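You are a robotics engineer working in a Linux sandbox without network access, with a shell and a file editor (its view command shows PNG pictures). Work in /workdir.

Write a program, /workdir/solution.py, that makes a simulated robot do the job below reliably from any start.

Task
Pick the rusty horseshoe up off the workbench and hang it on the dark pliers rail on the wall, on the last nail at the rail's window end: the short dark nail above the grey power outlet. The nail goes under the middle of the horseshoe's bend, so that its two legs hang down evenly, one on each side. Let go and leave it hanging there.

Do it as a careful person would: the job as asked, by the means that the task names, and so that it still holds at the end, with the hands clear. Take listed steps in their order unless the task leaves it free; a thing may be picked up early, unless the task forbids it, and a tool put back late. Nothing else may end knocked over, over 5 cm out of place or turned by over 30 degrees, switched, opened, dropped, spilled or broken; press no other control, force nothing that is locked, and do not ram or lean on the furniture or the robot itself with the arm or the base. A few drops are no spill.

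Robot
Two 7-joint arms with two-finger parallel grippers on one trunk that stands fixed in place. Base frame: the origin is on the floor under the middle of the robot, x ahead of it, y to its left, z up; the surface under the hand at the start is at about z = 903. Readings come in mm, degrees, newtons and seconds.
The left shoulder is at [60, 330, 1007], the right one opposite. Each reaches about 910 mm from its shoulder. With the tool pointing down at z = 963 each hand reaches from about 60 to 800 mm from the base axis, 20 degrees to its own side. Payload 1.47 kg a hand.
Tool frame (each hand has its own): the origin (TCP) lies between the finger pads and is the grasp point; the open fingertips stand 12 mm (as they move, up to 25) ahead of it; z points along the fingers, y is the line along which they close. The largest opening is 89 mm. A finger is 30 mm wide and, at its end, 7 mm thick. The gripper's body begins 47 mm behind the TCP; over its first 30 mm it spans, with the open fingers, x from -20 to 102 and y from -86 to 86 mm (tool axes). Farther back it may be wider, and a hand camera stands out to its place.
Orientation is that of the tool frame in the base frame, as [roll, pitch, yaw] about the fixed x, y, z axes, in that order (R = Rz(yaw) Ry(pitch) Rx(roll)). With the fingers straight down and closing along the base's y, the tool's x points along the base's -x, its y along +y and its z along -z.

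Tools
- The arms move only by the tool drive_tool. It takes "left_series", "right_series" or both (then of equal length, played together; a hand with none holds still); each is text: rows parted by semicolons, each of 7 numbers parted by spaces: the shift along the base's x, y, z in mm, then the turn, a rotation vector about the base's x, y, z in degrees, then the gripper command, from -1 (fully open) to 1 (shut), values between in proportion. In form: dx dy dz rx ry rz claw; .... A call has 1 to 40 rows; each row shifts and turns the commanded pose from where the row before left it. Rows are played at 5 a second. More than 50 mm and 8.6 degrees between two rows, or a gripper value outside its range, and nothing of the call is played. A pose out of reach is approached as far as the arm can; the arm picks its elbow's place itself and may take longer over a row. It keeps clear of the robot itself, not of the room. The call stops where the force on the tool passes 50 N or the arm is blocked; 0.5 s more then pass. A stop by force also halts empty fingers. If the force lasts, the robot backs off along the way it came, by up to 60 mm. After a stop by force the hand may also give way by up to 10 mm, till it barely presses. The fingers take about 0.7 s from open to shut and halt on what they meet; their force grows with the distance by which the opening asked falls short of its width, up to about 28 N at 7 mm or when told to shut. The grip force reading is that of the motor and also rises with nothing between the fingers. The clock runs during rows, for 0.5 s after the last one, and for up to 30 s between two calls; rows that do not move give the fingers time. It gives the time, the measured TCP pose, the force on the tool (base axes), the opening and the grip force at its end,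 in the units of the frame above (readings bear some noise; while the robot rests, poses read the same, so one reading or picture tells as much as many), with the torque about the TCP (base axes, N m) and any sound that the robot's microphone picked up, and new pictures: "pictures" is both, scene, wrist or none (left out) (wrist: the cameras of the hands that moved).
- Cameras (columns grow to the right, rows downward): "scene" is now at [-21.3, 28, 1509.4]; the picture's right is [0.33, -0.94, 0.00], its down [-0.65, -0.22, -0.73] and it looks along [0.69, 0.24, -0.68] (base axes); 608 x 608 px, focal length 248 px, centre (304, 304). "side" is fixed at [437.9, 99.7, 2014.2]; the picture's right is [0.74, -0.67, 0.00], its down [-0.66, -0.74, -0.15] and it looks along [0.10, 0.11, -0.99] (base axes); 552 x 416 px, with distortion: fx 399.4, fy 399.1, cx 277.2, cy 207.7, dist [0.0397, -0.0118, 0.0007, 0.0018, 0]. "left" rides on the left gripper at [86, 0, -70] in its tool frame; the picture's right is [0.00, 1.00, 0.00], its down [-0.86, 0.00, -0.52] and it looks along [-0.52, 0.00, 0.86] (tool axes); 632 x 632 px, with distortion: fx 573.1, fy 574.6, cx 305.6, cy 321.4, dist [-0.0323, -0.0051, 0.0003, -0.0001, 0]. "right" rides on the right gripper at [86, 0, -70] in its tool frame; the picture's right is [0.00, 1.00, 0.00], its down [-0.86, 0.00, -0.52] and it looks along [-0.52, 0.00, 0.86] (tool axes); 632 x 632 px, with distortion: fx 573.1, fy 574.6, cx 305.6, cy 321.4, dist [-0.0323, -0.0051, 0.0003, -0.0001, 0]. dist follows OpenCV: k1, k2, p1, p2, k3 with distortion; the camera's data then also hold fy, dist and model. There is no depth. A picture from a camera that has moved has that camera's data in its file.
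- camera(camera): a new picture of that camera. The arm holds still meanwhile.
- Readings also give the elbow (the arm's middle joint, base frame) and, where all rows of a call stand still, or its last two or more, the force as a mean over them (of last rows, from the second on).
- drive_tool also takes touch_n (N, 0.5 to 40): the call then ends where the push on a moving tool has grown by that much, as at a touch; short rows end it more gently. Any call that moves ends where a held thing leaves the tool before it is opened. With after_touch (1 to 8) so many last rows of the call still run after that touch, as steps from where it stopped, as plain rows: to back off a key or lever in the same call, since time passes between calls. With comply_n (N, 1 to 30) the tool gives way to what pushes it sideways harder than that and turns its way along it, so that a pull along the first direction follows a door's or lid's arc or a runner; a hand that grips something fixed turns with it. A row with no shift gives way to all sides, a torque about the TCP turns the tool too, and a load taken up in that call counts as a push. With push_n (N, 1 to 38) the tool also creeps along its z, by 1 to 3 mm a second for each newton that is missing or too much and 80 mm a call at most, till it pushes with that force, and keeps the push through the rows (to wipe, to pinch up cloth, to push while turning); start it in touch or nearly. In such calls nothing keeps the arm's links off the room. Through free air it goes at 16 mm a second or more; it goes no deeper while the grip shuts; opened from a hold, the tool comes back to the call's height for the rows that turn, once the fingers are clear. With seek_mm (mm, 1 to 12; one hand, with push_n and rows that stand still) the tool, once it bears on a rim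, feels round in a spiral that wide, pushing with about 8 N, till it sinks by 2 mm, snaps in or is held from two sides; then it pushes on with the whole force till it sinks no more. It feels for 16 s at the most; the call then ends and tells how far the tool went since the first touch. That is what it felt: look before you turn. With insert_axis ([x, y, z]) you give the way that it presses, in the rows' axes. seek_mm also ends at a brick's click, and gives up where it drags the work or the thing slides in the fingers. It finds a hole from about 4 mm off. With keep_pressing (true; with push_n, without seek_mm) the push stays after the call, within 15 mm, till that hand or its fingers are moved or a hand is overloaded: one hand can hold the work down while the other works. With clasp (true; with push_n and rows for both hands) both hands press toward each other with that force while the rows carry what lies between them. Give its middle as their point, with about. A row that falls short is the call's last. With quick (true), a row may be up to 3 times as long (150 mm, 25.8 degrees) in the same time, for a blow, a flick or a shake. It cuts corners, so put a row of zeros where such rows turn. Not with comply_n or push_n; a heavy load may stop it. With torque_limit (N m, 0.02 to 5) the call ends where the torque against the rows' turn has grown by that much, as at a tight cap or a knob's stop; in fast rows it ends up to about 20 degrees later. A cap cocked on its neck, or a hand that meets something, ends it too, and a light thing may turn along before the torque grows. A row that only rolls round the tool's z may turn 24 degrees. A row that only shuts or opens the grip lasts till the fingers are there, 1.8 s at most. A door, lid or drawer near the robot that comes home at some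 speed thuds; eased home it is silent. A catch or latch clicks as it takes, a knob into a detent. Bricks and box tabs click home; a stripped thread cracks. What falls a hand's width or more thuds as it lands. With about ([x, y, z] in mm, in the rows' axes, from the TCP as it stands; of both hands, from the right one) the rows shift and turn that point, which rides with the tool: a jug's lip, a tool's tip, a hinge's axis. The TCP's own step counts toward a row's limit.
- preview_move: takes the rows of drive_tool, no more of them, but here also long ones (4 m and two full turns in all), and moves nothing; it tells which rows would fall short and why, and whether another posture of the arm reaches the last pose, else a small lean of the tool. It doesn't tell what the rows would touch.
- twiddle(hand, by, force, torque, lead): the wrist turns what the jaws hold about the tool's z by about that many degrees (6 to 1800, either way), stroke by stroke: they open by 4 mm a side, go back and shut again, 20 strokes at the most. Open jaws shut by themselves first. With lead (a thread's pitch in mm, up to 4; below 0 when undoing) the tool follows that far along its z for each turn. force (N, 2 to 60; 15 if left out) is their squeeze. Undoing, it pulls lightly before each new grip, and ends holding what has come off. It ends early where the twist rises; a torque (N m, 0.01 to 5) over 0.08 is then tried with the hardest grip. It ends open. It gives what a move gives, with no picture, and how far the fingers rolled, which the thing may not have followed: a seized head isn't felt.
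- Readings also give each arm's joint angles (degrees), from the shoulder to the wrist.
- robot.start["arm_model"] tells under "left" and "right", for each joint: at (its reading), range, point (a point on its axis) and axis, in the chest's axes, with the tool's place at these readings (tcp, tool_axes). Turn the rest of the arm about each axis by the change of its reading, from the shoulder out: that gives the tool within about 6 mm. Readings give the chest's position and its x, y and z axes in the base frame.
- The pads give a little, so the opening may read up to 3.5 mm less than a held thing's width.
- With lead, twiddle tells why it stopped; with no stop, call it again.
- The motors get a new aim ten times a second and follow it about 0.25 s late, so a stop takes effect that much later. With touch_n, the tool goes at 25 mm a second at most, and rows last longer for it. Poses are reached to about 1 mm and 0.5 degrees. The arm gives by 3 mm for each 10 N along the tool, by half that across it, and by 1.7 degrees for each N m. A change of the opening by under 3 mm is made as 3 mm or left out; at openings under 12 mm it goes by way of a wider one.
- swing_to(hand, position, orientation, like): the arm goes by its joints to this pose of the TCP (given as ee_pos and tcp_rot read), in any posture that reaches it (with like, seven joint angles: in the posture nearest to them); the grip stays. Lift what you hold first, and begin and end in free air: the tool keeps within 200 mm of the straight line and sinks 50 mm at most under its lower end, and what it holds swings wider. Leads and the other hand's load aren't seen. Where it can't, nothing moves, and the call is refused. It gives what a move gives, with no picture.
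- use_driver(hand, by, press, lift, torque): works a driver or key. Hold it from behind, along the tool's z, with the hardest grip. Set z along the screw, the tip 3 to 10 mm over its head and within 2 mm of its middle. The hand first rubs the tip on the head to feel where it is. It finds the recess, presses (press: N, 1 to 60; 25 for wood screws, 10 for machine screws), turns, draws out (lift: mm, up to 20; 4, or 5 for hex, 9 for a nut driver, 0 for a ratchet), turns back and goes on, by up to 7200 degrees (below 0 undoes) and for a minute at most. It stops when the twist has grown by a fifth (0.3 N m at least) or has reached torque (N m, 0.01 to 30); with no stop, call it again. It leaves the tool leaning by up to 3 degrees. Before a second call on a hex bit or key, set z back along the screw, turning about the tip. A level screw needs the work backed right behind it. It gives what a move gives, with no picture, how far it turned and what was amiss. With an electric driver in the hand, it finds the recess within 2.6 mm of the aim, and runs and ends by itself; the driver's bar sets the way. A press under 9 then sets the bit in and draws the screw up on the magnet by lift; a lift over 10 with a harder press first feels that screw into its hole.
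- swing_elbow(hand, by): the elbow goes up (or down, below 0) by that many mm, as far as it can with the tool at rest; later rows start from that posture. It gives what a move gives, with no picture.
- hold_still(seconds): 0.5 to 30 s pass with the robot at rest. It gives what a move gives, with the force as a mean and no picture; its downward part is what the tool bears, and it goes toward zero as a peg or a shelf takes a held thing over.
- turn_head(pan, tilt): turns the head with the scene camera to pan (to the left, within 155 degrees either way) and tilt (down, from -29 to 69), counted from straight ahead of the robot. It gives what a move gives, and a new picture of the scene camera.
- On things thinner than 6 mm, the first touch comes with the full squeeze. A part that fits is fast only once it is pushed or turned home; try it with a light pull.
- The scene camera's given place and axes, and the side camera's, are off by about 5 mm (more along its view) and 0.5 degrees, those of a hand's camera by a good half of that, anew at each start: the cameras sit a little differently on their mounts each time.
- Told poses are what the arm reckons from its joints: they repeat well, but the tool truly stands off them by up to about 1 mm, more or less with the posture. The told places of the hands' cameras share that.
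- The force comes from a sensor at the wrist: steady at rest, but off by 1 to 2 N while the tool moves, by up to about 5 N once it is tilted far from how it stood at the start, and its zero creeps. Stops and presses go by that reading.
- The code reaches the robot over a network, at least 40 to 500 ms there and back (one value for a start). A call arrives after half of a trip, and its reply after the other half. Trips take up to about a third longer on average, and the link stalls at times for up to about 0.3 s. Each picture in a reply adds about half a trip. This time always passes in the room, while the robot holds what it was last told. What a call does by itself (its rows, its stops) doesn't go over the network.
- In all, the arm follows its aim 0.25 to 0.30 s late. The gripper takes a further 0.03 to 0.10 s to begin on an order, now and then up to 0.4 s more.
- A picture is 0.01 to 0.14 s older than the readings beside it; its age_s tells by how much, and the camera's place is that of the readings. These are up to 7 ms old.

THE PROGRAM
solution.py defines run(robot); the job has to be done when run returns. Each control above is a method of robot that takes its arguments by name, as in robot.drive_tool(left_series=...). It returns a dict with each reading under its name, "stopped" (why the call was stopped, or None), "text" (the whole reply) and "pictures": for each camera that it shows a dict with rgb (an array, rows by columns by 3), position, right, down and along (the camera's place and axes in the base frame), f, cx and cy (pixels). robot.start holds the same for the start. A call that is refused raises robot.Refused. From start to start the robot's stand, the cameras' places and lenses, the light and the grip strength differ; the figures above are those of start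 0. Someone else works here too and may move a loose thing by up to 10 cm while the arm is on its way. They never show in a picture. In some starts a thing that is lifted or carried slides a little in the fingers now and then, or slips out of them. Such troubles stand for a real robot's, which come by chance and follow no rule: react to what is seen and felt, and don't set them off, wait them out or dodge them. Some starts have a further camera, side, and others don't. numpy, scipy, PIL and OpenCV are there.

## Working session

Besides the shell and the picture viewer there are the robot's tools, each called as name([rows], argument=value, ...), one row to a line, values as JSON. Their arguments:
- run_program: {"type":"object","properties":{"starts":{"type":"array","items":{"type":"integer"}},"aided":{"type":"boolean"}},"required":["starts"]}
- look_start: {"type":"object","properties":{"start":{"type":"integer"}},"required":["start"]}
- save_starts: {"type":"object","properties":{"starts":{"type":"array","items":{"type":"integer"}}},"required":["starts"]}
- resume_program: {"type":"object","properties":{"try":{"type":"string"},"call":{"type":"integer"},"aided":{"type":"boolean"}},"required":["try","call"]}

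Start 0 reads:
time_s: 0.0
left_ee_pos: [276.6, 276.5, 1309.2]
left_tcp_rot: [-180.0, 0.0, 179.9]
left_wrist_force: [0.0, 0.0, 0.0]
left_wrist_torque: [0.0, 0.0, 0.0]
left_opening: 88.8
left_gripper_force: 0.1
left_joint angles: [62.1, -31.1, -20.6, 80.0, -13.4, 128.6, -144.4]
left_elbow: [25.0, 434.9, 1283.1]
right_ee_pos: [391.3, -19.9, 1284.5]
right_tcp_rot: [-180.0, 0.0, -180.0]
right_wrist_force: [0.0, 0.0, 0.0]
right_wrist_torque: [0.0, 0.0, 0.0]
right_opening: 88.8
right_gripper_force: 0.1
right_joint angles: [42.6, 20.3, 1.1, 32.8, -0.5, 127.0, -136.7]
right_elbow: [170.0, -227.0, 1264.1]
chest position: [-0.0, -0.0, 1006.9]
chest axes: [[1.0, 0.0, 0.0], [0.0, 1.0, 0.0], [0.0, 0.0, 1.0]]
head pan, tilt: [19.1, 43.1]
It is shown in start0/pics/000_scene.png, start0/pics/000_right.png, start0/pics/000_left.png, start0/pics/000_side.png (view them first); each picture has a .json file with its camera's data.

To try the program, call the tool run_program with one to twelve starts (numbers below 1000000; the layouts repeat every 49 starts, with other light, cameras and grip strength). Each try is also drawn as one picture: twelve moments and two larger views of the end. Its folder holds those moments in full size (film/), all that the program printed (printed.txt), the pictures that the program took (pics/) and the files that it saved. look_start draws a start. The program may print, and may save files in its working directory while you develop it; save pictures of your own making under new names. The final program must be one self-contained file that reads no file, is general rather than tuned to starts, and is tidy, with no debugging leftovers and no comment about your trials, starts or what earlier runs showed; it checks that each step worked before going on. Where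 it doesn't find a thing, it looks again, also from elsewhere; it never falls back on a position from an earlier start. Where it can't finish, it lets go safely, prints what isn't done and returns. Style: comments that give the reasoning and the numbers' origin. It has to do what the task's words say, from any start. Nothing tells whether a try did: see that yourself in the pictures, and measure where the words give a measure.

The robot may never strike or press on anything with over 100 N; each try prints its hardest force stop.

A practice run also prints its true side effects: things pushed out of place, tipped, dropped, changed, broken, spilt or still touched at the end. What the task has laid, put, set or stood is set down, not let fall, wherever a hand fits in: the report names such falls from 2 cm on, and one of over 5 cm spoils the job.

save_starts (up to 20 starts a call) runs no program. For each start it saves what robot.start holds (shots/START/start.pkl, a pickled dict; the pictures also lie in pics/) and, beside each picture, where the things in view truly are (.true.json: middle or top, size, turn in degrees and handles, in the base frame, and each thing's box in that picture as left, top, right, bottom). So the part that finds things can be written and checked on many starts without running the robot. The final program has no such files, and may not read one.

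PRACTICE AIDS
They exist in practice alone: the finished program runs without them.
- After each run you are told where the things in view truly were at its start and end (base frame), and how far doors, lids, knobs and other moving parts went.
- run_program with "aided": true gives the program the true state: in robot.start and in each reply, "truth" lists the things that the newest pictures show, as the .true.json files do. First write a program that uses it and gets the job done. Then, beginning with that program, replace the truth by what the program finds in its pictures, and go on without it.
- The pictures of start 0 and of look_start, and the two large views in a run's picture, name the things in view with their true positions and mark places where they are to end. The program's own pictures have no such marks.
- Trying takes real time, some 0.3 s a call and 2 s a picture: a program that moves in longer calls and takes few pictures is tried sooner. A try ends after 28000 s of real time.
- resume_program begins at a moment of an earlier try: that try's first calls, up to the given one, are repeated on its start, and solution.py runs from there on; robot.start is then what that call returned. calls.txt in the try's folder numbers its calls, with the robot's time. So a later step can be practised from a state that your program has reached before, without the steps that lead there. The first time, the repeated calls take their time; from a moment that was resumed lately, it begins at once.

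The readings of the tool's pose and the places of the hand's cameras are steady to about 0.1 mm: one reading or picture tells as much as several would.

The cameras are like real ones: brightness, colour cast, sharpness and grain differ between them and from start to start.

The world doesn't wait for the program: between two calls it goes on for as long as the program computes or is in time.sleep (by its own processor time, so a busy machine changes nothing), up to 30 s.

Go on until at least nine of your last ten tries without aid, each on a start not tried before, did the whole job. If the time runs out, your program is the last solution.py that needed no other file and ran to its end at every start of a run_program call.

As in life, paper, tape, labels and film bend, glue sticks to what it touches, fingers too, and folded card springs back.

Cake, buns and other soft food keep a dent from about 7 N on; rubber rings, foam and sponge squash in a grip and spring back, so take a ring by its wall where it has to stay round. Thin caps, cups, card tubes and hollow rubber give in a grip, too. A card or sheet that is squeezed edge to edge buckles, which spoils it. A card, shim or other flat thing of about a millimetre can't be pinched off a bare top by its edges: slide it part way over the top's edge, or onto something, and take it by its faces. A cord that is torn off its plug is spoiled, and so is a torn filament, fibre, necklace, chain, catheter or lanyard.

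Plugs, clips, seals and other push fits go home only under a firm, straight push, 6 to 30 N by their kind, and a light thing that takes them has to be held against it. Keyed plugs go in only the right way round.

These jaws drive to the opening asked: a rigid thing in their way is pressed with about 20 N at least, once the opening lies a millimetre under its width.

```bash
cd /workdir; ls -laR . | head -50; for f in start0/pics/*.json; do echo $f; cat $f; echo; done; nproc; free -g; python3 --version; pip list 2>/dev/null
```

```text
.:
total 16
drwxr-xr-x  4 agent agent 4096 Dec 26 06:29 .
drwxr-xr-x 22 root  root  4096 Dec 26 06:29 ..
drwxr-xr-x  2 agent agent 4096 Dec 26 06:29 pics
drwxr-xr-x  3 agent agent 4096 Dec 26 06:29 start0

./pics:
total 8
drwxr-xr-x 2 agent agent 4096 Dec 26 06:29 .
drwxr-xr-x 4 agent agent 4096 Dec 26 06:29 ..

./start0:
total 12
drwxr-xr-x 3 agent agent 4096 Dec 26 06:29 .
drwxr-xr-x 4 agent agent 4096 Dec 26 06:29 ..
drwxr-xr-x 2 agent agent 4096 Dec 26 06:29 pics

./start0/pics:
total 2008
drwxr-xr-x 2 agent agent   4096 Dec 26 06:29 .
drwxr-xr-x 3 agent agent   4096 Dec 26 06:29 ..
-rw-r--r-- 1 agent agent    274 Jan  1  1970 000_left.json
-rw-r--r-- 1 agent agent 566859 Jan  1  1970 000_left.png
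-rw-r--r-- 1 agent agent    274 Jan  1  1970 000_right.json
-rw-r--r-- 1 agent agent 548806 Jan  1  1970 000_right.png
-rw-r--r-- 1 agent agent    195 Jan  1  1970 000_scene.json
-rw-r--r-- 1 agent agent 566694 Jan  1  1970 000_scene.png
-rw-r--r-- 1 agent agent    273 Jan  1  1970 000_side.json
-rw-r--r-- 1 agent agent 341652 Jan  1  1970 000_side.png
start0/pics/000_left.json
{"position": [190.1, 276.2, 1378.7], "right": [0.0016, 1.0, 0.0005], "down": [0.8556, -0.0017, 0.5176], "along": [0.5176, -0.0004, -0.8556], "f": 573.1, "cx": 305.6, "cy": 321.4, "fy": 574.6, "dist": [-0.0323, -0.0051, 0.0003, -0.0001, 0], "model": "radial", "age_s": 0.026}
start0/pics/000_right.json
{"position": [304.4, -19.5, 1354.8], "right": [-0.0003, 1.0, 0.0009], "down": [0.8559, -0.0003, 0.5171], "along": [0.5171, 0.0009, -0.8559], "f": 573.1, "cx": 305.6, "cy": 321.4, "fy": 574.6, "dist": [-0.0323, -0.0051, 0.0003, -0.0001, 0], "model": "radial", "age_s": 0.048}
start0/pics/000_scene.json
{"position": [-21.3, 28.0, 1509.4], "right": [0.3278, -0.9447, 0.0], "down": [-0.6451, -0.2238, -0.7306], "along": [0.6903, 0.2395, -0.6828], "f": 248.1, "cx": 304.0, "cy": 304.0, "age_s": 0.029}
start0/pics/000_side.json
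{"position": [437.9, 99.7, 2014.2], "right": [0.7449, -0.6671, 0.0], "down": [-0.6594, -0.7362, -0.1523], "along": [0.1016, 0.1135, -0.9883], "f": 399.4, "cx": 277.2, "cy": 207.7, "fy": 399.1, "dist": [0.0397, -0.0118, 0.0007, 0.0018, 0], "model": "radial", "age_s": 0.055}
2
               total        used        free      shared  buff/cache   available
Mem:               3           0           3           0           0           3
Swap:              0           0           0
Python 3.13.15
```

View /workdir/start0/pics/000_scene.png

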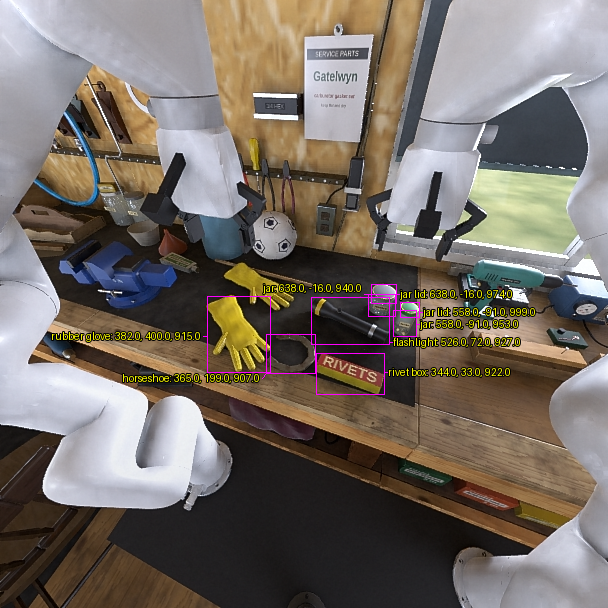

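View /workdir/start0/pics/000_right.png

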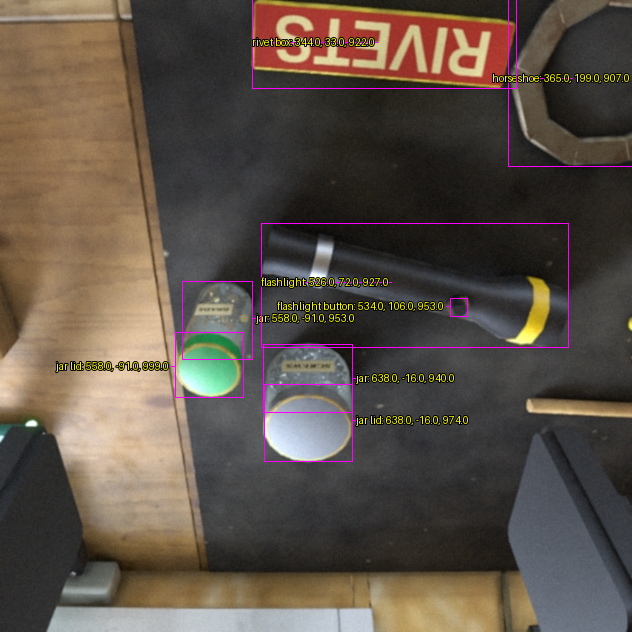

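View /workdir/start0/pics/000_left.png

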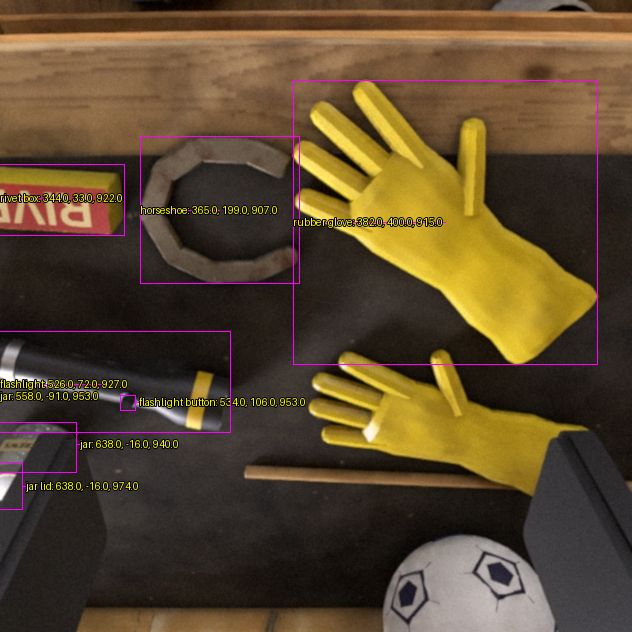

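View /workdir/start0/pics/000_side.png

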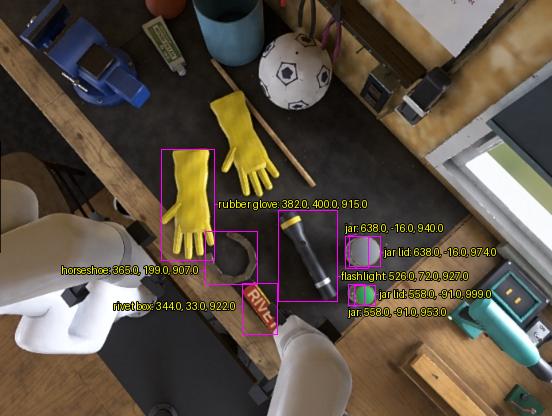

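save_starts(starts=[0,1,2,3,4,5,6,7,8,9,10,11,12,13,14,15,16,17,18,19])

```text
shots/0: start.pkl, pics/000_scene.true.json, pics/000_right.true.json, pics/000_left.true.json, pics/000_side.true.json
shots/1: start.pkl, pics/000_scene.true.json, pics/000_right.true.json, pics/000_left.true.json, pics/000_side.true.json
shots/2: start.pkl, pics/000_scene.true.json, pics/000_right.true.json, pics/000_left.true.json, pics/000_side.true.json
shots/3: start.pkl, pics/000_scene.true.json, pics/000_right.true.json, pics/000_left.true.json, pics/000_side.true.json
shots/4: start.pkl, pics/000_scene.true.json, pics/000_right.true.json, pics/000_left.true.json, pics/000_side.true.json
shots/5: start.pkl, pics/000_scene.true.json, pics/000_right.true.json, pics/000_left.true.json, pics/000_side.true.json
shots/6: start.pkl, pics/000_scene.true.json, pics/000_right.true.json, pics/000_left.true.json, pics/000_side.true.json
shots/7: start.pkl, pics/000_scene.true.json, pics/000_right.true.json, pics/000_left.true.json, pics/000_side.true.json
shots/8: start.pkl, pics/000_scene.true.json, pics/000_right.true.json, pics/000_left.true.json, pics/000_side.true.json
shots/9: start.pkl, pics/000_scene.true.json, pics/000_right.true.json, pics/000_left.true.json, pics/000_side.true.json
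shots/10: start.pkl, pics/000_scene.true.json, pics/000_right.true.json, pics/000_left.true.json, pics/000_side.true.json
shots/11: start.pkl, pics/000_scene.true.json, pics/000_right.true.json, pics/000_left.true.json, pics/000_side.true.json
shots/12: start.pkl, pics/000_scene.true.json, pics/000_right.true.json, pics/000_left.true.json, pics/000_side.true.json
shots/13: start.pkl, pics/000_scene.true.json, pics/000_right.true.json, pics/000_left.true.json, pics/000_side.true.json
shots/14: start.pkl, pics/000_scene.true.json, pics/000_right.true.json, pics/000_left.true.json, pics/000_side.true.json
shots/15: start.pkl, pics/000_scene.true.json, pics/000_right.true.json, pics/000_left.true.json, pics/000_side.true.json
shots/16: start.pkl, pics/000_scene.true.json, pics/000_right.true.json, pics/000_left.true.json, pics/000_side.true.json
shots/17: start.pkl, pics/000_scene.true.json, pics/000_right.true.json, pics/000_left.true.json, pics/000_side.true.json
shots/18: start.pkl, pics/000_scene.true.json, pics/000_right.true.json, pics/000_left.true.json, pics/000_side.true.json
shots/19: start.pkl, pics/000_scene.true.json, pics/000_right.true.json, pics/000_left.true.json, pics/000_side.true.json
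```

```bash
cd /workdir; mkdir -p dev; python3 -c "
from PIL import Image
im=Image.open('start0/pics/000_scene.png').crop((230,110,410,290)).resize((1080,1080),Image.BICUBIC); im.save('dev/z.png')
import cv2, scipy, numpy; print(cv2.__version__, scipy.__version__, numpy.__version__)
"; python3 -c "import sklearn" ; python3 -c "import torch"; python3 -c "import matplotlib"; which gcc g++
```

```text
4.12.0 1.16.1 2.3.5Traceback (most recent call last):
  File "<string>", line 1, in <module>
    import sklearn
ModuleNotFoundError: No module named 'sklearn'
Traceback (most recent call last):
  File "<string>", line 1, in <module>
    import torch
ModuleNotFoundError: No module named 'torch'
Traceback (most recent call last):
  File "<string>", line 1, in <module>
    import matplotlib
ModuleNotFoundError: No module named 'matplotlib'
which: no gcc in (/usr/local/sbin:/usr/local/bin:/usr/sbin:/usr/bin:/sbin:/bin)
which: no g++ in (/usr/local/sbin:/usr/local/bin:/usr/sbin:/usr/bin:/sbin:/bin)
```

View /workdir/dev/z.png

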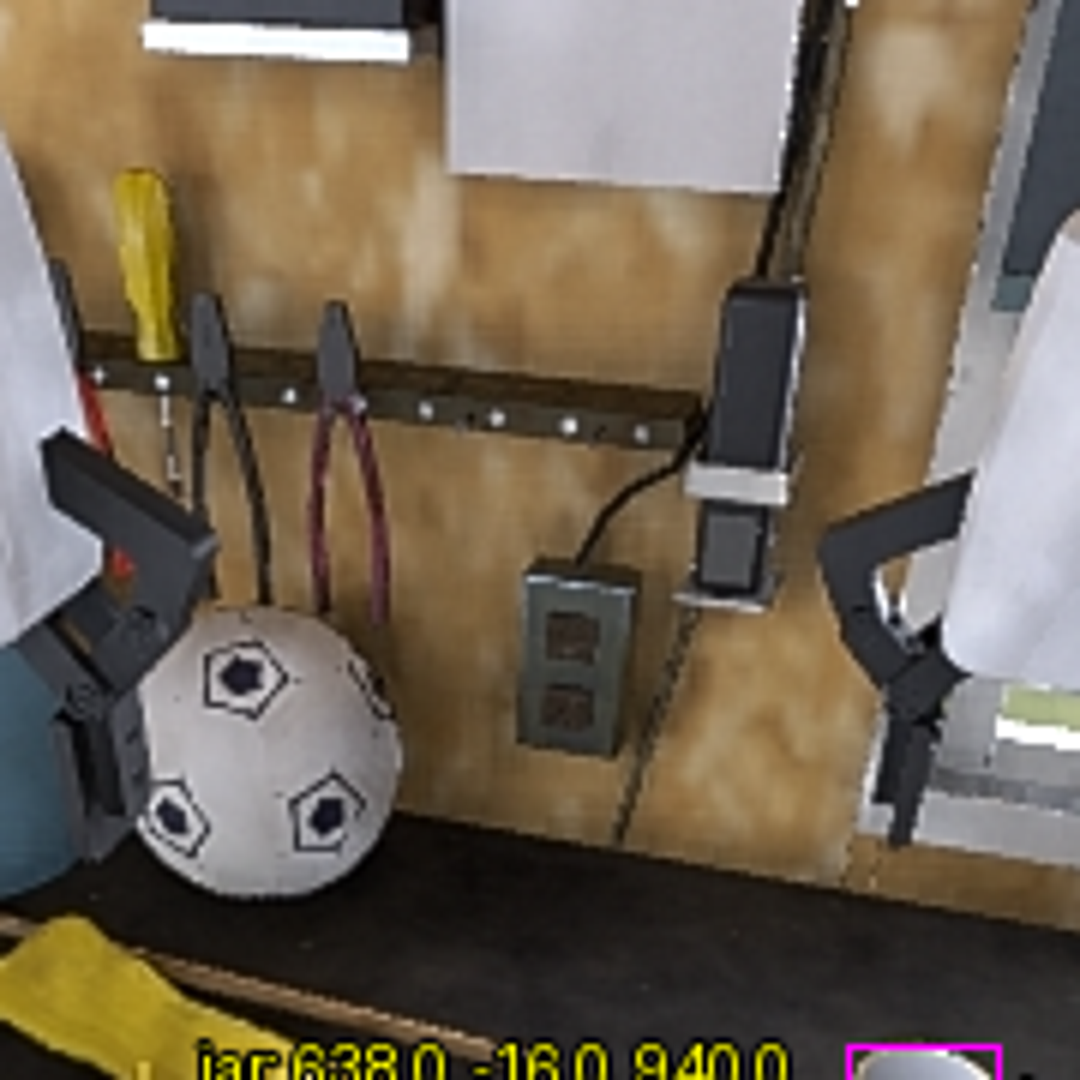

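```bash
cd /workdir; ls shots/0 shots/0/pics; cat shots/0/pics/000_scene.true.json; echo; python3 -c "
import pickle
s=pickle.load(open('shots/0/start.pkl','rb'))
for k,v in s.items():
    if k!='pictures': print(k, v)
print({k:list(v) for k,v in s['pictures'].items()})
"
python3 -c "
from PIL import Image
W=Image.new('RGB',(608*3,608*2))
for n in range(3):
  for i in range(6):
    W.paste(Image.open(f'shots/{1+n*6+i}/pics/000_scene.png'),((i%3)*608,(i//3)*608))
  W.save(f'dev/m{n}.png')
"
```

```text
shots/0:
pics
start.pkl

shots/0/pics:
000_left.json
000_left.png
000_left.true.json
000_right.json
000_right.png
000_right.true.json
000_scene.json
000_scene.png
000_scene.true.json
000_side.json
000_side.png
000_side.true.json
{"time_s": 0.0, "things": [{"name": "horseshoe", "centre": [365.0, 199.0, 907.0], "size": [131.0, 132.0, 8.0], "yaw": -90.0, "tilt": 0, "foot_top_z": [903.0, 911.0], "box": [266, 334, 315, 373]}, {"name": "pincers nail", "top": [884.0, 250.0, 1215.0], "size": [8.0, 23.0], "yaw": -90.0}, {"name": "jar lid", "centre": [558.0, -91.0, 999.0], "size": [51.0, 51.0, 14.0], "yaw": -90.0, "tilt": 0, "foot_top_z": [992.0, 1006.0], "box": [400, 302, 419, 317]}, {"name": "rivet box", "centre": [344.0, 33.0, 922.0], "size": [170.0, 40.0, 38.0], "yaw": -94.0, "tilt": 0, "foot_top_z": [903.0, 941.0], "box": [316, 353, 384, 394]}, {"name": "flashlight button", "centre": [534.0, 106.0, 953.0], "handles": [[534.0, 105.0, 958.0]], "moves": "slides", "axis": [0.01, 0.03, -1.0], "now": -0.0, "shut_open": [0.0, 3.0]}, {"name": "jar", "centre": [558.0, -91.0, 953.0], "size": [50.0, 50.0, 100.0], "yaw": -90.0, "tilt": 0, "foot_top_z": [903.0, 1003.0], "box": [393, 310, 416, 336]}, {"name": "jar lid", "centre": [638.0, -16.0, 974.0], "size": [77.0, 77.0, 14.0], "yaw": -90.0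, "tilt": 0, "foot_top_z": [967.0, 981.0], "box": [371, 284, 396, 303]}, {"name": "flashlight", "centre": [526.0, 72.0, 927.0], "size": [250.0, 54.0, 54.0], "yaw": -104.0, "tilt": 2, "foot_top_z": [896.0, 958.0], "box": [311, 297, 389, 344]}, {"name": "rubber glove", "centre": [382.0, 400.0, 915.0], "corners": [[513.0, 483.0, 918.0], [446.0, 537.0, 919.0], [261.0, 315.0, 909.0], [354.0, 268.0, 916.0]], "top_z": 932.0, "box": [207, 296, 270, 372]}, {"name": "jar", "centre": [638.0, -16.0, 940.0], "size": [80.0, 80.0, 75.0], "yaw": -90.0, "tilt": 0, "foot_top_z": [903.0, 978.0], "box": [368, 294, 395, 316]}]}
stopped None
text time_s: 0.0
left_ee_pos: [276.6, 276.5, 1309.2]
left_tcp_rot: [-180.0, 0.0, 179.9]
left_wrist_force: [0.0, 0.0, 0.0]
left_wrist_torque: [0.0, 0.0, 0.0]
left_opening: 88.8
left_gripper_force: 0.1
left_joint angles: [62.1, -31.1, -20.6, 80.0, -13.4, 128.6, -144.4]
left_elbow: [25.0, 434.9, 1283.1]
right_ee_pos: [391.3, -19.9, 1284.5]
right_tcp_rot: [-180.0, 0.0, -180.0]
right_wrist_force: [0.0, 0.0, 0.0]
right_wrist_torque: [0.0, 0.0, 0.0]
right_opening: 88.8
right_gripper_force: 0.1
right_joint angles: [42.6, 20.3, 1.1, 32.8, -0.5, 127.0, -136.7]
right_elbow: [170.0, -227.0, 1264.1]
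chest position: [-0.0, -0.0, 1006.9]
chest axes: [[1.0, 0.0, 0.0], [0.0, 1.0, 0.0], [0.0, 0.0, 1.0]]
head pan, tilt: [19.1, 43.1]
time_s 0.0
left_ee_pos [276.6, 276.5, 1309.2]
left_tcp_rot [-180.0, 0.0, 179.9]
left_wrist_force [0.0, 0.0, 0.0]
left_wrist_torque [0.0, 0.0, 0.0]
left_opening 88.8
left_gripper_force 0.1
left_joint angles [62.1, -31.1, -20.6, 80.0, -13.4, 128.6, -144.4]
left_elbow [25.0, 434.9, 1283.1]
right_ee_pos [391.3, -19.9, 1284.5]
right_tcp_rot [-180.0, 0.0, -180.0]
right_wrist_force [0.0, 0.0, 0.0]
right_wrist_torque [0.0, 0.0, 0.0]
right_opening 88.8
right_gripper_force 0.1
right_joint angles [42.6, 20.3, 1.1, 32.8, -0.5, 127.0, -136.7]
right_elbow [170.0, -227.0, 1264.1]
chest position [-0.0, -0.0, 1006.9]
chest axes [[1.0, 0.0, 0.0], [0.0, 1.0, 0.0], [0.0, 0.0, 1.0]]
head pan, tilt [19.1, 43.1]
arm_model {'left': {'at': [62.07, -31.08, -20.64, 80.05, -13.43, 128.56, -144.39], 'range': [[-175.0, 175.0], [-116.0, 118.0], [-175.0, 175.0], [-3.0, 181.0], [-175.0, 175.0], [-95.0, 178.0], [-175.0, 175.0]], 'point': [[60.0, 330.0, 0.0], [60.0, 330.0, 0.0], [-10.8, 463.7, 250.9], [25.2, 435.1, 276.3], [214.9, 321.1, 548.9], [214.9, 321.1, 548.9], [276.7, 276.6, 451.9]], 'axis': [[0.0, 0.0, -1.0], [0.8835, 0.4683, 0.0], [0.2418, -0.4562, -0.8564], [0.6854, 0.705, -0.182], [-0.6347, 0.456, -0.6239], [0.5838, 0.8119, -0.0005], [-0.0002, 0.0008, 1.0]], 'slides': [False, False, False, False, False, False, False], 'tcp': [276.7, 276.5, 302.1], 'tool_axes': [[-1.0, 0.0018, -0.0002], [0.0018, 1.0, -0.0008], [0.0002, -0.0008, -1.0]]}, 'right': {'at': [42.59, 20.28, 1.06, 32.76, -0.46, 126.99, -136.68], 'range': [[-175.0, 175.0], [-116.0, 118.0], [-175.0, 175.0], [-3.0, 181.0], [-175.0, 175.0], [-95.0, 178.0], [-175.0, 175.0]], 'point': [[60.0, -330.0, 0.0], [60.0,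 -330.0, 0.0], [134.8, -261.3, 274.8], [170.4, -227.2, 256.6], [336.0, -71.9, 524.5], [336.0, -71.9, 524.5], [391.3, -19.8, 427.5]], 'axis': [[0.0, 0.0, 1.0], [-0.6767, 0.7362, 0.0], [0.2552, 0.2346, 0.938], [-0.6894, 0.7243, 0.0064], [0.5814, 0.5481, 0.6013], [-0.686, 0.7276, 0.0001], [-0.0004, -0.0003, -1.0]], 'slides': [False, False, False, False, False, False, False], 'tcp': [391.2, -19.9, 277.7], 'tool_axes': [[-1.0, 0.0001, 0.0004], [0.0001, 1.0, -0.0003], [-0.0004, -0.0003, -1.0]]}}
{'scene': ['position', 'right', 'down', 'along', 'f', 'cx', 'cy', 'age_s', 'rgb'], 'right': ['position', 'right', 'down', 'along', 'f', 'cx', 'cy', 'fy', 'dist', 'model', 'age_s', 'rgb'], 'left': ['position', 'right', 'down', 'along', 'f', 'cx', 'cy', 'fy', 'dist', 'model', 'age_s', 'rgb'], 'side': ['position', 'right', 'down', 'along', 'f', 'cx', 'cy', 'fy', 'dist', 'model', 'age_s', 'rgb']}
```

View /workdir/dev/m0.png

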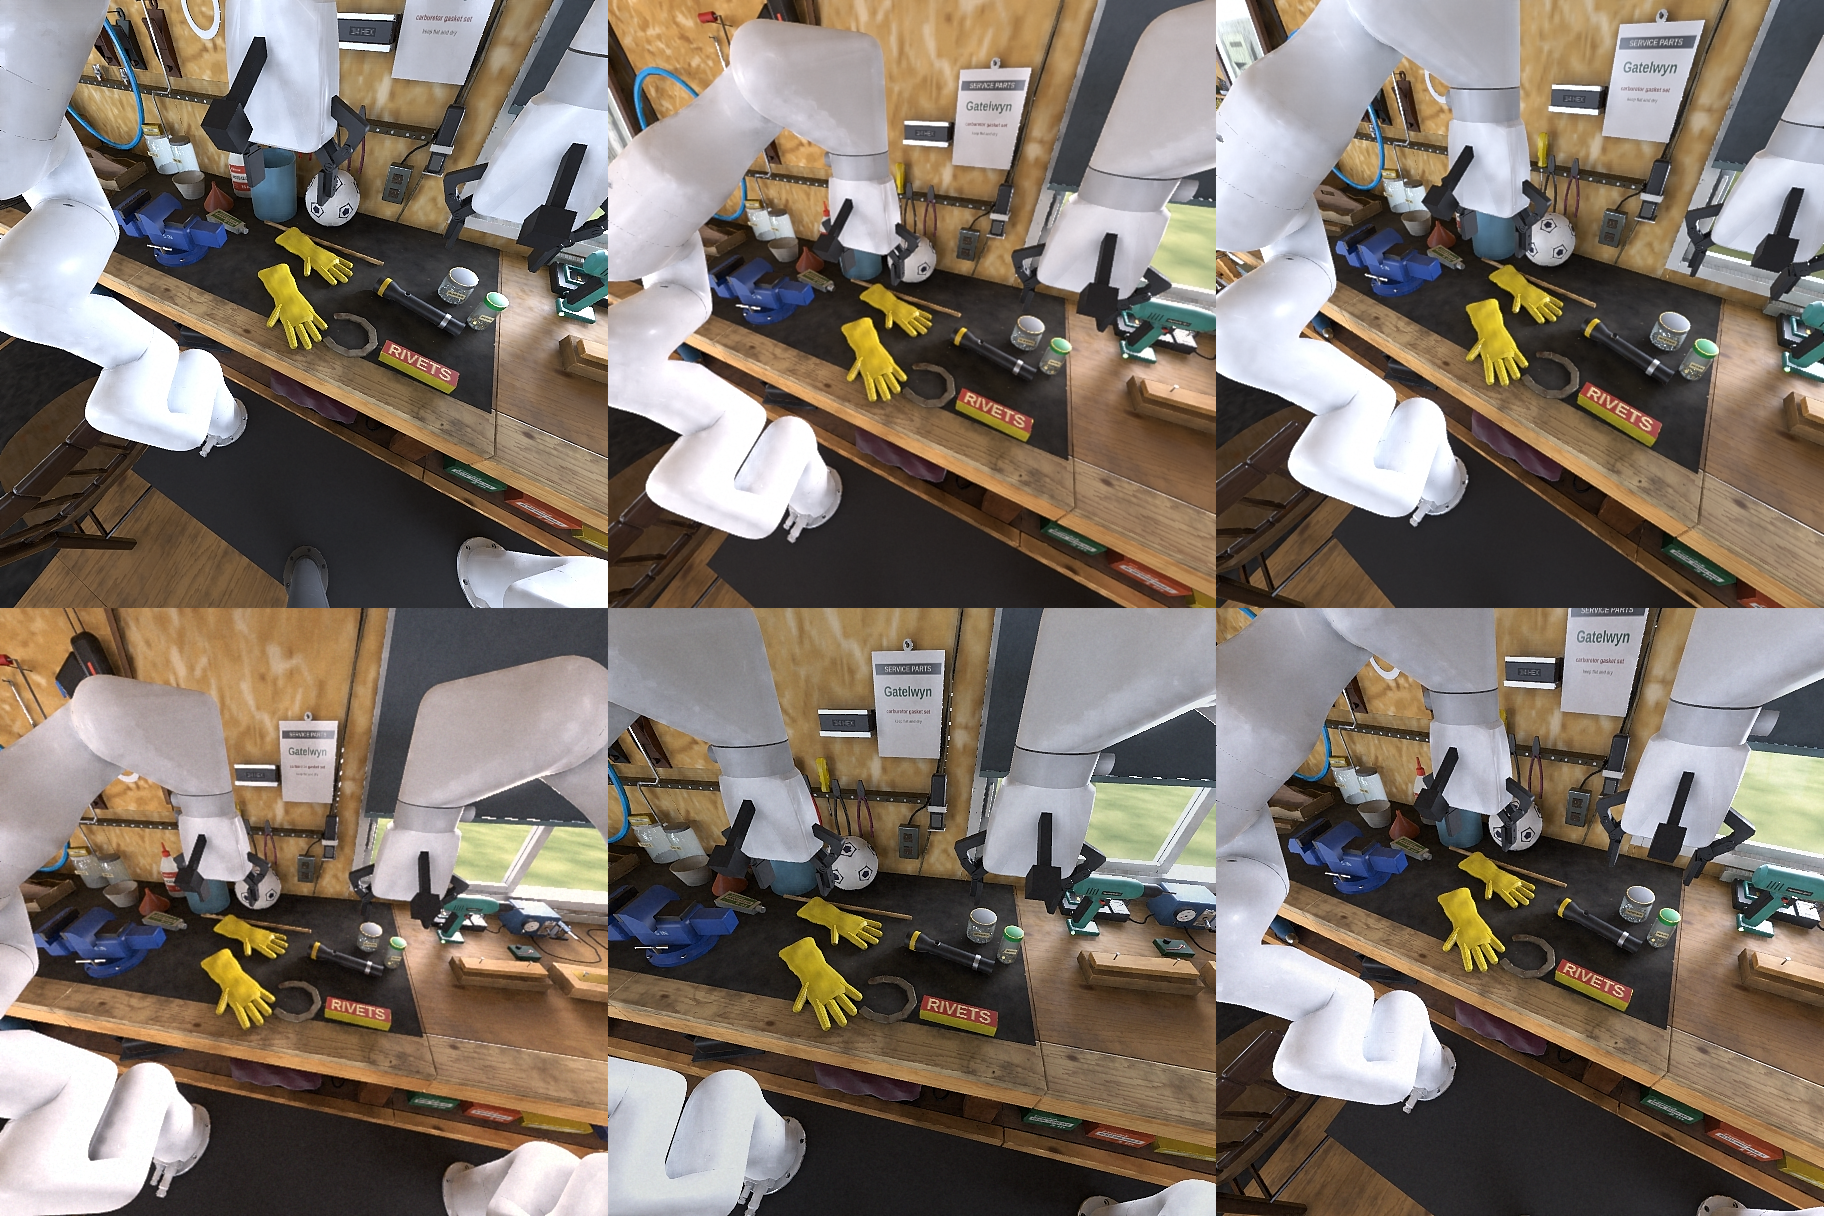

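View /workdir/dev/m1.png

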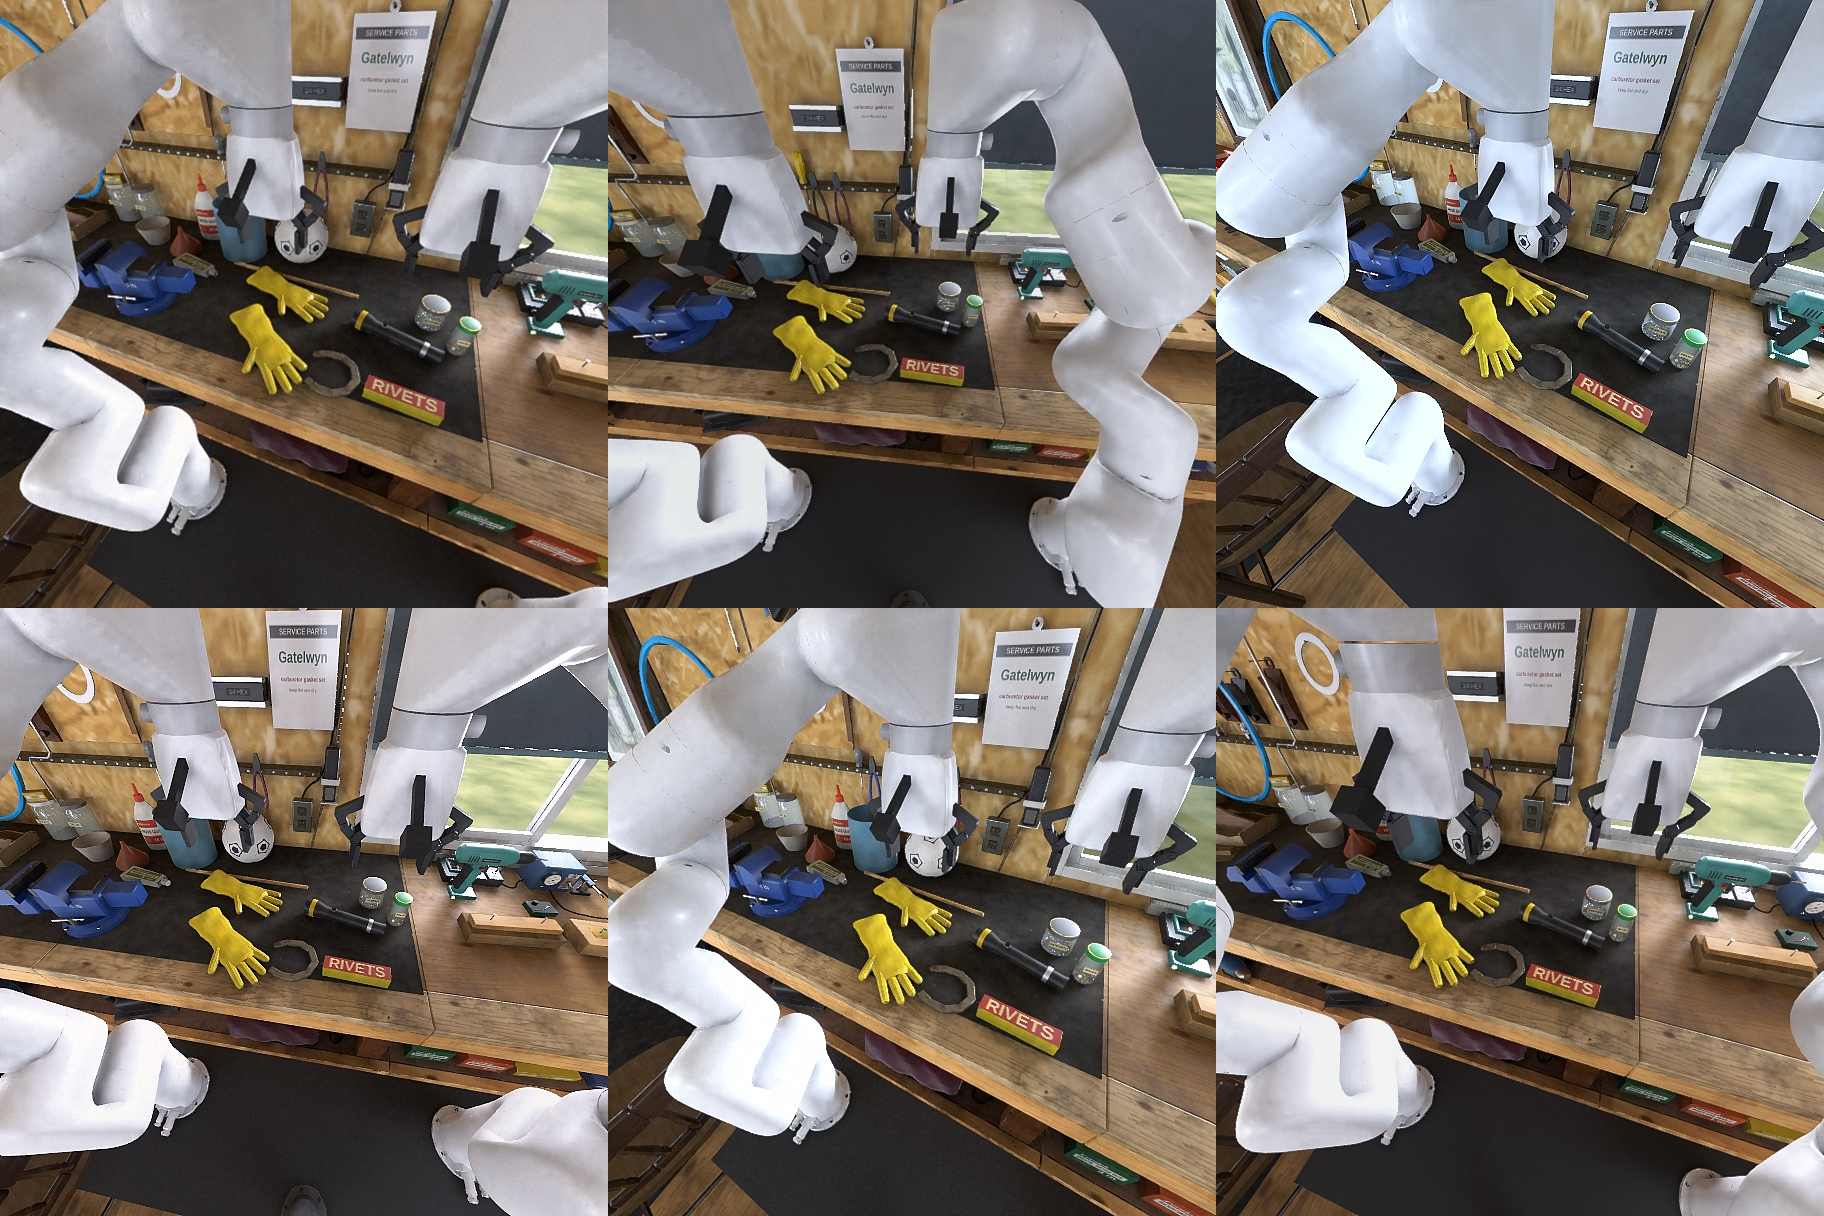

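save_starts(starts=[20,21,22,23,24,25,26,27,28,29])

```text
shots/20: start.pkl, pics/000_scene.true.json, pics/000_right.true.json, pics/000_left.true.json, pics/000_side.true.json
shots/21: start.pkl, pics/000_scene.true.json, pics/000_right.true.json, pics/000_left.true.json, pics/000_side.true.json
shots/22: start.pkl, pics/000_scene.true.json, pics/000_right.true.json, pics/000_left.true.json, pics/000_side.true.json
shots/23: start.pkl, pics/000_scene.true.json, pics/000_right.true.json, pics/000_left.true.json, pics/000_side.true.json
shots/24: start.pkl, pics/000_scene.true.json, pics/000_right.true.json, pics/000_left.true.json, pics/000_side.true.json
shots/25: start.pkl, pics/000_scene.true.json, pics/000_right.true.json, pics/000_left.true.json, pics/000_side.true.json
shots/26: start.pkl, pics/000_scene.true.json, pics/000_right.true.json, pics/000_left.true.json, pics/000_side.true.json
shots/27: start.pkl, pics/000_scene.true.json, pics/000_right.true.json, pics/000_left.true.json, pics/000_side.true.json
shots/28: start.pkl, pics/000_scene.true.json, pics/000_right.true.json, pics/000_left.true.json, pics/000_side.true.json
shots/29: start.pkl, pics/000_scene.true.json, pics/000_right.true.json, pics/000_left.true.json, pics/000_side.true.json
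```

```bash
cd /workdir; cat > dev/tab.py <<'E'
import pickle, json, glob, numpy as np
for i in range(30):
    s=pickle.load(open(f'shots/{i}/start.pkl','rb'))
    th={}
    for f in glob.glob(f'shots/{i}/pics/*.true.json'):
        for t in json.load(open(f))['things']:
            th.setdefault(t['name'],t)
    h=th.get('horseshoe'); n=[t for k,t in th.items() if 'nail' in k]
    print(i, h and (h['centre'],h['size'],h['yaw']), [(x['name'],x['top'],x['yaw']) for x in n], s['left_ee_pos'], s['left_tcp_rot'], s['right_ee_pos'], s['head pan, tilt'], list(s['pictures']), s['pictures']['scene']['rgb'].shape[:2], s['pictures']['scene']['f'], s['pictures']['left']['rgb'].shape[:2], s['pictures']['left']['f'], s['chest position'])
    if i<3: print(list(th))
E
python3 dev/tab.py
```

```text
0 ([365.0, 199.0, 907.0], [131.0, 132.0, 8.0], -90.0) [('pincers nail', [884.0, 250.0, 1215.0], -90.0)] [276.6, 276.5, 1309.2] [-180.0, 0.0, 179.9] [391.3, -19.9, 1284.5] [19.1, 43.1] ['scene', 'right', 'left', 'side'] (608, 608) 248.1 (632, 632) 573.1 [-0.0, -0.0, 1006.9]
['horseshoe', 'pincers nail', 'jar lid', 'rivet box', 'flashlight button', 'jar', 'flashlight', 'rubber glove']
1 ([365.0, 98.0, 907.0], [131.0, 132.0, 8.0], -90.0) [('pincers nail', [884.0, 150.0, 1215.0], -90.0)] [247.1, 203.9, 1340.6] [180.0, 0.0, 180.0] [316.3, -48.7, 1285.1] [26.8, 49.6] ['scene', 'right', 'left', 'side'] (608, 608) 261.9 (632, 632) 573.1 [-0.1, 0.1, 1007.0]
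['horseshoe', 'pincers nail', 'rivet box', 'jar lid', 'flashlight button', 'flashlight', 'jar']
2 ([365.0, 148.0, 907.0], [131.0, 132.0, 8.0], -90.0) [('pincers nail', [884.0, 200.0, 1215.0], -90.0)] [300.3, 251.3, 1284.8] [-180.0, 0.0, 180.0] [316.2, -49.3, 1285.0] [24.6, 39.4] ['scene', 'right', 'left', 'side'] (608, 608) 256.9 (632, 632) 573.1 [0.0, -0.1, 1007.2]
['horseshoe', 'pincers nail', 'rivet box', 'jar lid', 'rubber glove', 'flashlight button', 'flashlight', 'jar']
3 ([365.0, 198.0, 907.0], [131.0, 132.0, 8.0], -90.0) [('pincers nail', [884.0, 250.0, 1215.0], -90.0)] [272.4, 281.7, 1309.0] [179.9, 0.4, -179.9] [390.2, -33.5, 1285.0] [32.3, 40.8] ['scene', 'right', 'left', 'side'] (608, 608) 281.6 (632, 632) 573.1 [0.0, -0.1, 1006.9]
4 ([365.0, 98.0, 907.0], [131.0, 132.0, 8.0], -90.0) [('pincers nail', [884.0, 150.0, 1215.0], -90.0)] [322.7, 222.4, 1284.9] [180.0, 0.0, 180.0] [310.1, -80.1, 1285.2] [9.0, 36.6] ['scene', 'right', 'left', 'side'] (608, 608) 232.2 (632, 632) 573.1 [0.1, -0.3, 1006.9]
5 ([365.0, 148.0, 907.0], [131.0, 132.0, 8.0], -90.0) [('pincers nail', [884.0, 200.0, 1215.0], -90.0)] [297.5, 254.3, 1284.4] [179.9, 0.1, -180.0] [314.9, -58.4, 1285.3] [11.2, 39.7] ['scene', 'right', 'left', 'side'] (608, 608) 277.7 (632, 632) 573.1 [-0.1, 0.1, 1007.0]
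6 ([365.0, 198.0, 907.0], [131.0, 132.0, 8.0], -90.0) [('pincers nail', [884.0, 250.0, 1215.0], -90.0)] [293.1, 259.9, 1284.8] [-180.0, 0.0, -180.0] [320.1, 10.1, 1284.8] [25.1, 45.4] ['scene', 'right', 'left', 'side'] (608, 608) 283.8 (632, 632) 573.1 [0.1, 0.1, 1007.0]
7 ([365.0, 98.0, 907.0], [131.0, 132.0, 8.0], -90.0) [('pincers nail', [884.0, 150.0, 1215.0], -90.0)] [325.0, 219.0, 1284.4] [180.0, -0.1, 180.0] [317.3, -44.7, 1285.2] [21.2, 42.8] ['scene', 'right', 'left', 'side'] (608, 608) 278.5 (632, 632) 573.1 [0.1, -0.2, 1006.9]
8 ([365.0, 148.0, 907.0], [131.0, 132.0, 8.0], -90.0) [('pincers nail', [884.0, 200.0, 1215.0], -90.0)] [244.5, 206.3, 1311.9] [-179.8, 0.1, 179.8] [391.3, -13.9, 1284.7] [5.6, 42.9] ['scene', 'right', 'left', 'side'] (608, 608) 239.1 (632, 632) 573.1 [-0.1, 0.0, 1007.2]
9 ([365.0, 198.0, 907.0], [131.0, 132.0, 8.0], -90.0) [('pincers nail', [884.0, 250.0, 1215.0], -90.0)] [301.7, 248.7, 1284.8] [-180.0, 0.0, 180.0] [390.5, -28.2, 1285.2] [30.4, 42.8] ['scene', 'right', 'left', 'side'] (608, 608) 283.7 (632, 632) 573.1 [-0.0, -0.1, 1007.1]
10 ([365.0, 98.0, 907.0], [131.0, 132.0, 8.0], -90.0) [('pincers nail', [884.0, 150.0, 1215.0], -90.0)] [330.6, 210.6, 1284.3] [179.9, -0.1, -179.8] [314.2, -61.6, 1284.9] [8.8, 46.3] ['scene', 'right', 'left', 'side'] (608, 608) 252.5 (632, 632) 573.1 [-0.1, 0.1, 1007.1]
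11 ([365.0, 148.0, 907.0], [131.0, 132.0, 8.0], -90.0) [('pincers nail', [884.0, 200.0, 1215.0], -90.0)] [327.2, 215.2, 1285.0] [180.0, 0.1, 180.0] [390.7, -27.2, 1284.7] [27.4, 40.8] ['scene', 'right', 'left', 'side'] (608, 608) 284.1 (632, 632) 573.1 [-0.0, 0.1, 1007.1]
12 ([365.0, 198.0, 907.0], [131.0, 132.0, 8.0], -90.0) [('pincers nail', [884.0, 250.0, 1215.0], -90.0)] [239.4, 213.2, 1331.4] [-180.0, 0.0, 180.0] [391.8, -22.1, 1285.0] [17.1, 44.4] ['scene', 'right', 'left', 'side'] (608, 608) 276.2 (632, 632) 573.1 [-0.0, 0.0, 1006.8]
13 ([365.0, 98.0, 907.0], [131.0, 132.0, 8.0], -90.0) [('pincers nail', [884.0, 150.0, 1215.0], -90.0)] [261.5, 185.3, 1305.8] [180.0, 0.0, 180.0] [309.5, -82.5, 1284.6] [-3.6, 40.4] ['scene', 'right', 'left', 'side'] (608, 608) 258.3 (632, 632) 573.1 [0.1, 0.1, 1007.0]
14 ([365.0, 148.0, 907.0], [131.0, 132.0, 8.0], -90.0) [('pincers nail', [884.0, 200.0, 1215.0], -90.0)] [325.4, 217.0, 1284.6] [180.0, 0.0, 179.9] [390.4, -29.2, 1285.0] [7.1, 40.9] ['scene', 'right', 'left', 'side'] (608, 608) 280.6 (632, 632) 573.1 [0.3, -0.1, 1007.1]
15 ([365.0, 198.0, 907.0], [131.0, 132.0, 8.0], -90.0) [('pincers nail', [884.0, 250.0, 1215.0], -90.0)] [266.9, 285.9, 1284.7] [-180.0, 0.0, 180.0] [320.1, 10.3, 1284.5] [6.6, 40.7] ['scene', 'right', 'left', 'side'] (608, 608) 253.3 (632, 632) 573.1 [0.0, 0.1, 1007.0]
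16 ([365.0, 98.0, 907.0], [131.0, 132.0, 8.0], -90.0) [('pincers nail', [884.0, 150.0, 1215.0], -90.0)] [330.7, 211.0, 1285.2] [180.0, 0.1, 180.0] [314.6, -56.3, 1285.0] [28.4, 41.4] ['scene', 'right', 'left', 'side'] (608, 608) 235.3 (632, 632) 573.1 [-0.1, 0.2, 1007.1]
17 ([365.0, 148.0, 907.0], [131.0, 132.0, 8.0], -90.0) [('pincers nail', [884.0, 200.0, 1215.0], -90.0)] [294.1, 259.0, 1284.5] [-180.0, -0.1, 179.9] [314.2, -64.4, 1284.6] [16.7, 42.6] ['scene', 'right', 'left', 'side'] (608, 608) 296.4 (632, 632) 573.1 [0.1, -0.1, 1007.0]
18 ([365.0, 198.0, 907.0], [131.0, 132.0, 8.0], -90.0) [('pincers nail', [884.0, 250.0, 1215.0], -90.0)] [246.8, 204.4, 1285.0] [180.0, 0.0, -180.0] [390.7, -23.7, 1285.3] [7.7, 46.2] ['scene', 'right', 'left', 'side'] (608, 608) 291.2 (632, 632) 573.1 [0.1, 0.1, 1007.1]
19 ([365.0, 99.0, 907.0], [131.0, 132.0, 8.0], -90.0) [('pincers nail', [884.0, 150.0, 1215.0], -90.0)] [280.2, 154.9, 1285.2] [-180.0, 0.0, 179.9] [308.3, -87.6, 1310.4] [0.6, 46.5] ['scene', 'right', 'left', 'side'] (608, 608) 268.1 (632, 632) 573.1 [-0.0, -0.2, 1007.1]
20 ([365.0, 148.0, 907.0], [131.0, 132.0, 8.0], -90.0) [('pincers nail', [884.0, 200.0, 1215.0], -90.0)] [297.4, 255.3, 1285.9] [-179.9, 0.4, -179.7] [387.5, -52.2, 1284.0] [17.6, 42.3] ['scene', 'right', 'left', 'side'] (608, 608) 315.4 (632, 632) 573.1 [0.1, -0.1, 1007.1]
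21 ([365.0, 198.0, 907.0], [131.0, 132.0, 8.0], -90.0) [('pincers nail', [884.0, 250.0, 1215.0], -90.0)] [295.3, 257.6, 1285.0] [-179.8, -0.1, -179.7] [320.9, 6.3, 1285.0] [19.4, 40.6] ['scene', 'right', 'left', 'side'] (608, 608) 258.7 (632, 632) 573.1 [0.1, -0.1, 1007.1]
22 ([365.0, 98.0, 907.0], [131.0, 132.0, 8.0], -90.0) [('pincers nail', [884.0, 150.0, 1215.0], -90.0)] [280.8, 154.6, 1285.2] [-180.0, 0.0, -180.0] [316.3, -50.4, 1285.1] [18.7, 42.9] ['scene', 'right', 'left', 'side'] (608, 608) 300.3 (632, 632) 573.1 [-0.0, -0.2, 1006.8]
23 ([365.0, 148.0, 907.0], [131.0, 132.0, 8.0], -90.0) [('pincers nail', [884.0, 200.0, 1215.0], -90.0)] [313.0, 236.0, 1285.0] [180.0, 0.1, 179.9] [313.2, -67.3, 1285.1] [29.6, 38.8] ['scene', 'right', 'left', 'side'] (608, 608) 232.7 (632, 632) 573.1 [0.0, -0.0, 1007.0]
24 ([365.0, 198.0, 907.0], [131.0, 132.0, 8.0], -90.0) [('pincers nail', [884.0, 250.0, 1215.0], -90.0)] [285.2, 268.8, 1284.9] [179.9, 0.0, -179.9] [390.1, -33.4, 1285.1] [22.3, 39.9] ['scene', 'right', 'left', 'side'] (608, 608) 297.7 (632, 632) 573.1 [-0.1, 0.0, 1006.9]
25 ([365.0, 98.0, 907.0], [131.0, 132.0, 8.0], -90.0) [('pincers nail', [884.0, 150.0, 1215.0], -90.0)] [310.1, 239.2, 1285.1] [-180.0, 0.1, 179.9] [308.1, -88.7, 1284.6] [24.2, 50.0] ['scene', 'right', 'left', 'side'] (608, 608) 238.3 (632, 632) 573.1 [0.0, 0.2, 1007.0]
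26 ([365.0, 148.0, 907.0], [131.0, 132.0, 8.0], -90.0) [('pincers nail', [884.0, 200.0, 1215.0], -90.0)] [308.2, 242.0, 1285.0] [-180.0, 0.0, -180.0] [313.6, -65.8, 1284.9] [30.2, 41.5] ['scene', 'right', 'left', 'side'] (608, 608) 250.4 (632, 632) 573.1 [-0.2, 0.0, 1007.2]
27 ([365.0, 198.0, 907.0], [131.0, 132.0, 8.0], -90.0) [('pincers nail', [884.0, 250.0, 1215.0], -90.0)] [235.1, 217.3, 1320.4] [-180.0, 0.0, -180.0] [320.6, 0.1, 1284.8] [9.2, 44.9] ['scene', 'right', 'left', 'side'] (608, 608) 262.5 (632, 632) 573.1 [0.0, 0.1, 1007.0]
28 ([365.0, 98.0, 907.0], [131.0, 132.0, 8.0], -90.0) [('pincers nail', [884.0, 150.0, 1215.0], -90.0)] [277.8, 158.9, 1285.3] [-179.9, 0.0, -180.0] [316.2, -50.9, 1284.6] [6.0, 39.0] ['scene', 'right', 'left', 'side'] (608, 608) 298.2 (632, 632) 573.1 [0.0, -0.0, 1007.1]
29 ([365.0, 148.0, 907.0], [131.0, 132.0, 8.0], -90.0) [('pincers nail', [884.0, 200.0, 1215.0], -90.0)] [322.4, 221.7, 1285.0] [180.0, 0.0, 179.9] [314.5, -61.0, 1285.0] [19.3, 40.5] ['scene', 'right', 'left', 'side'] (608, 608) 309.6 (632, 632) 573.1 [0.0, -0.2, 1006.9]
```

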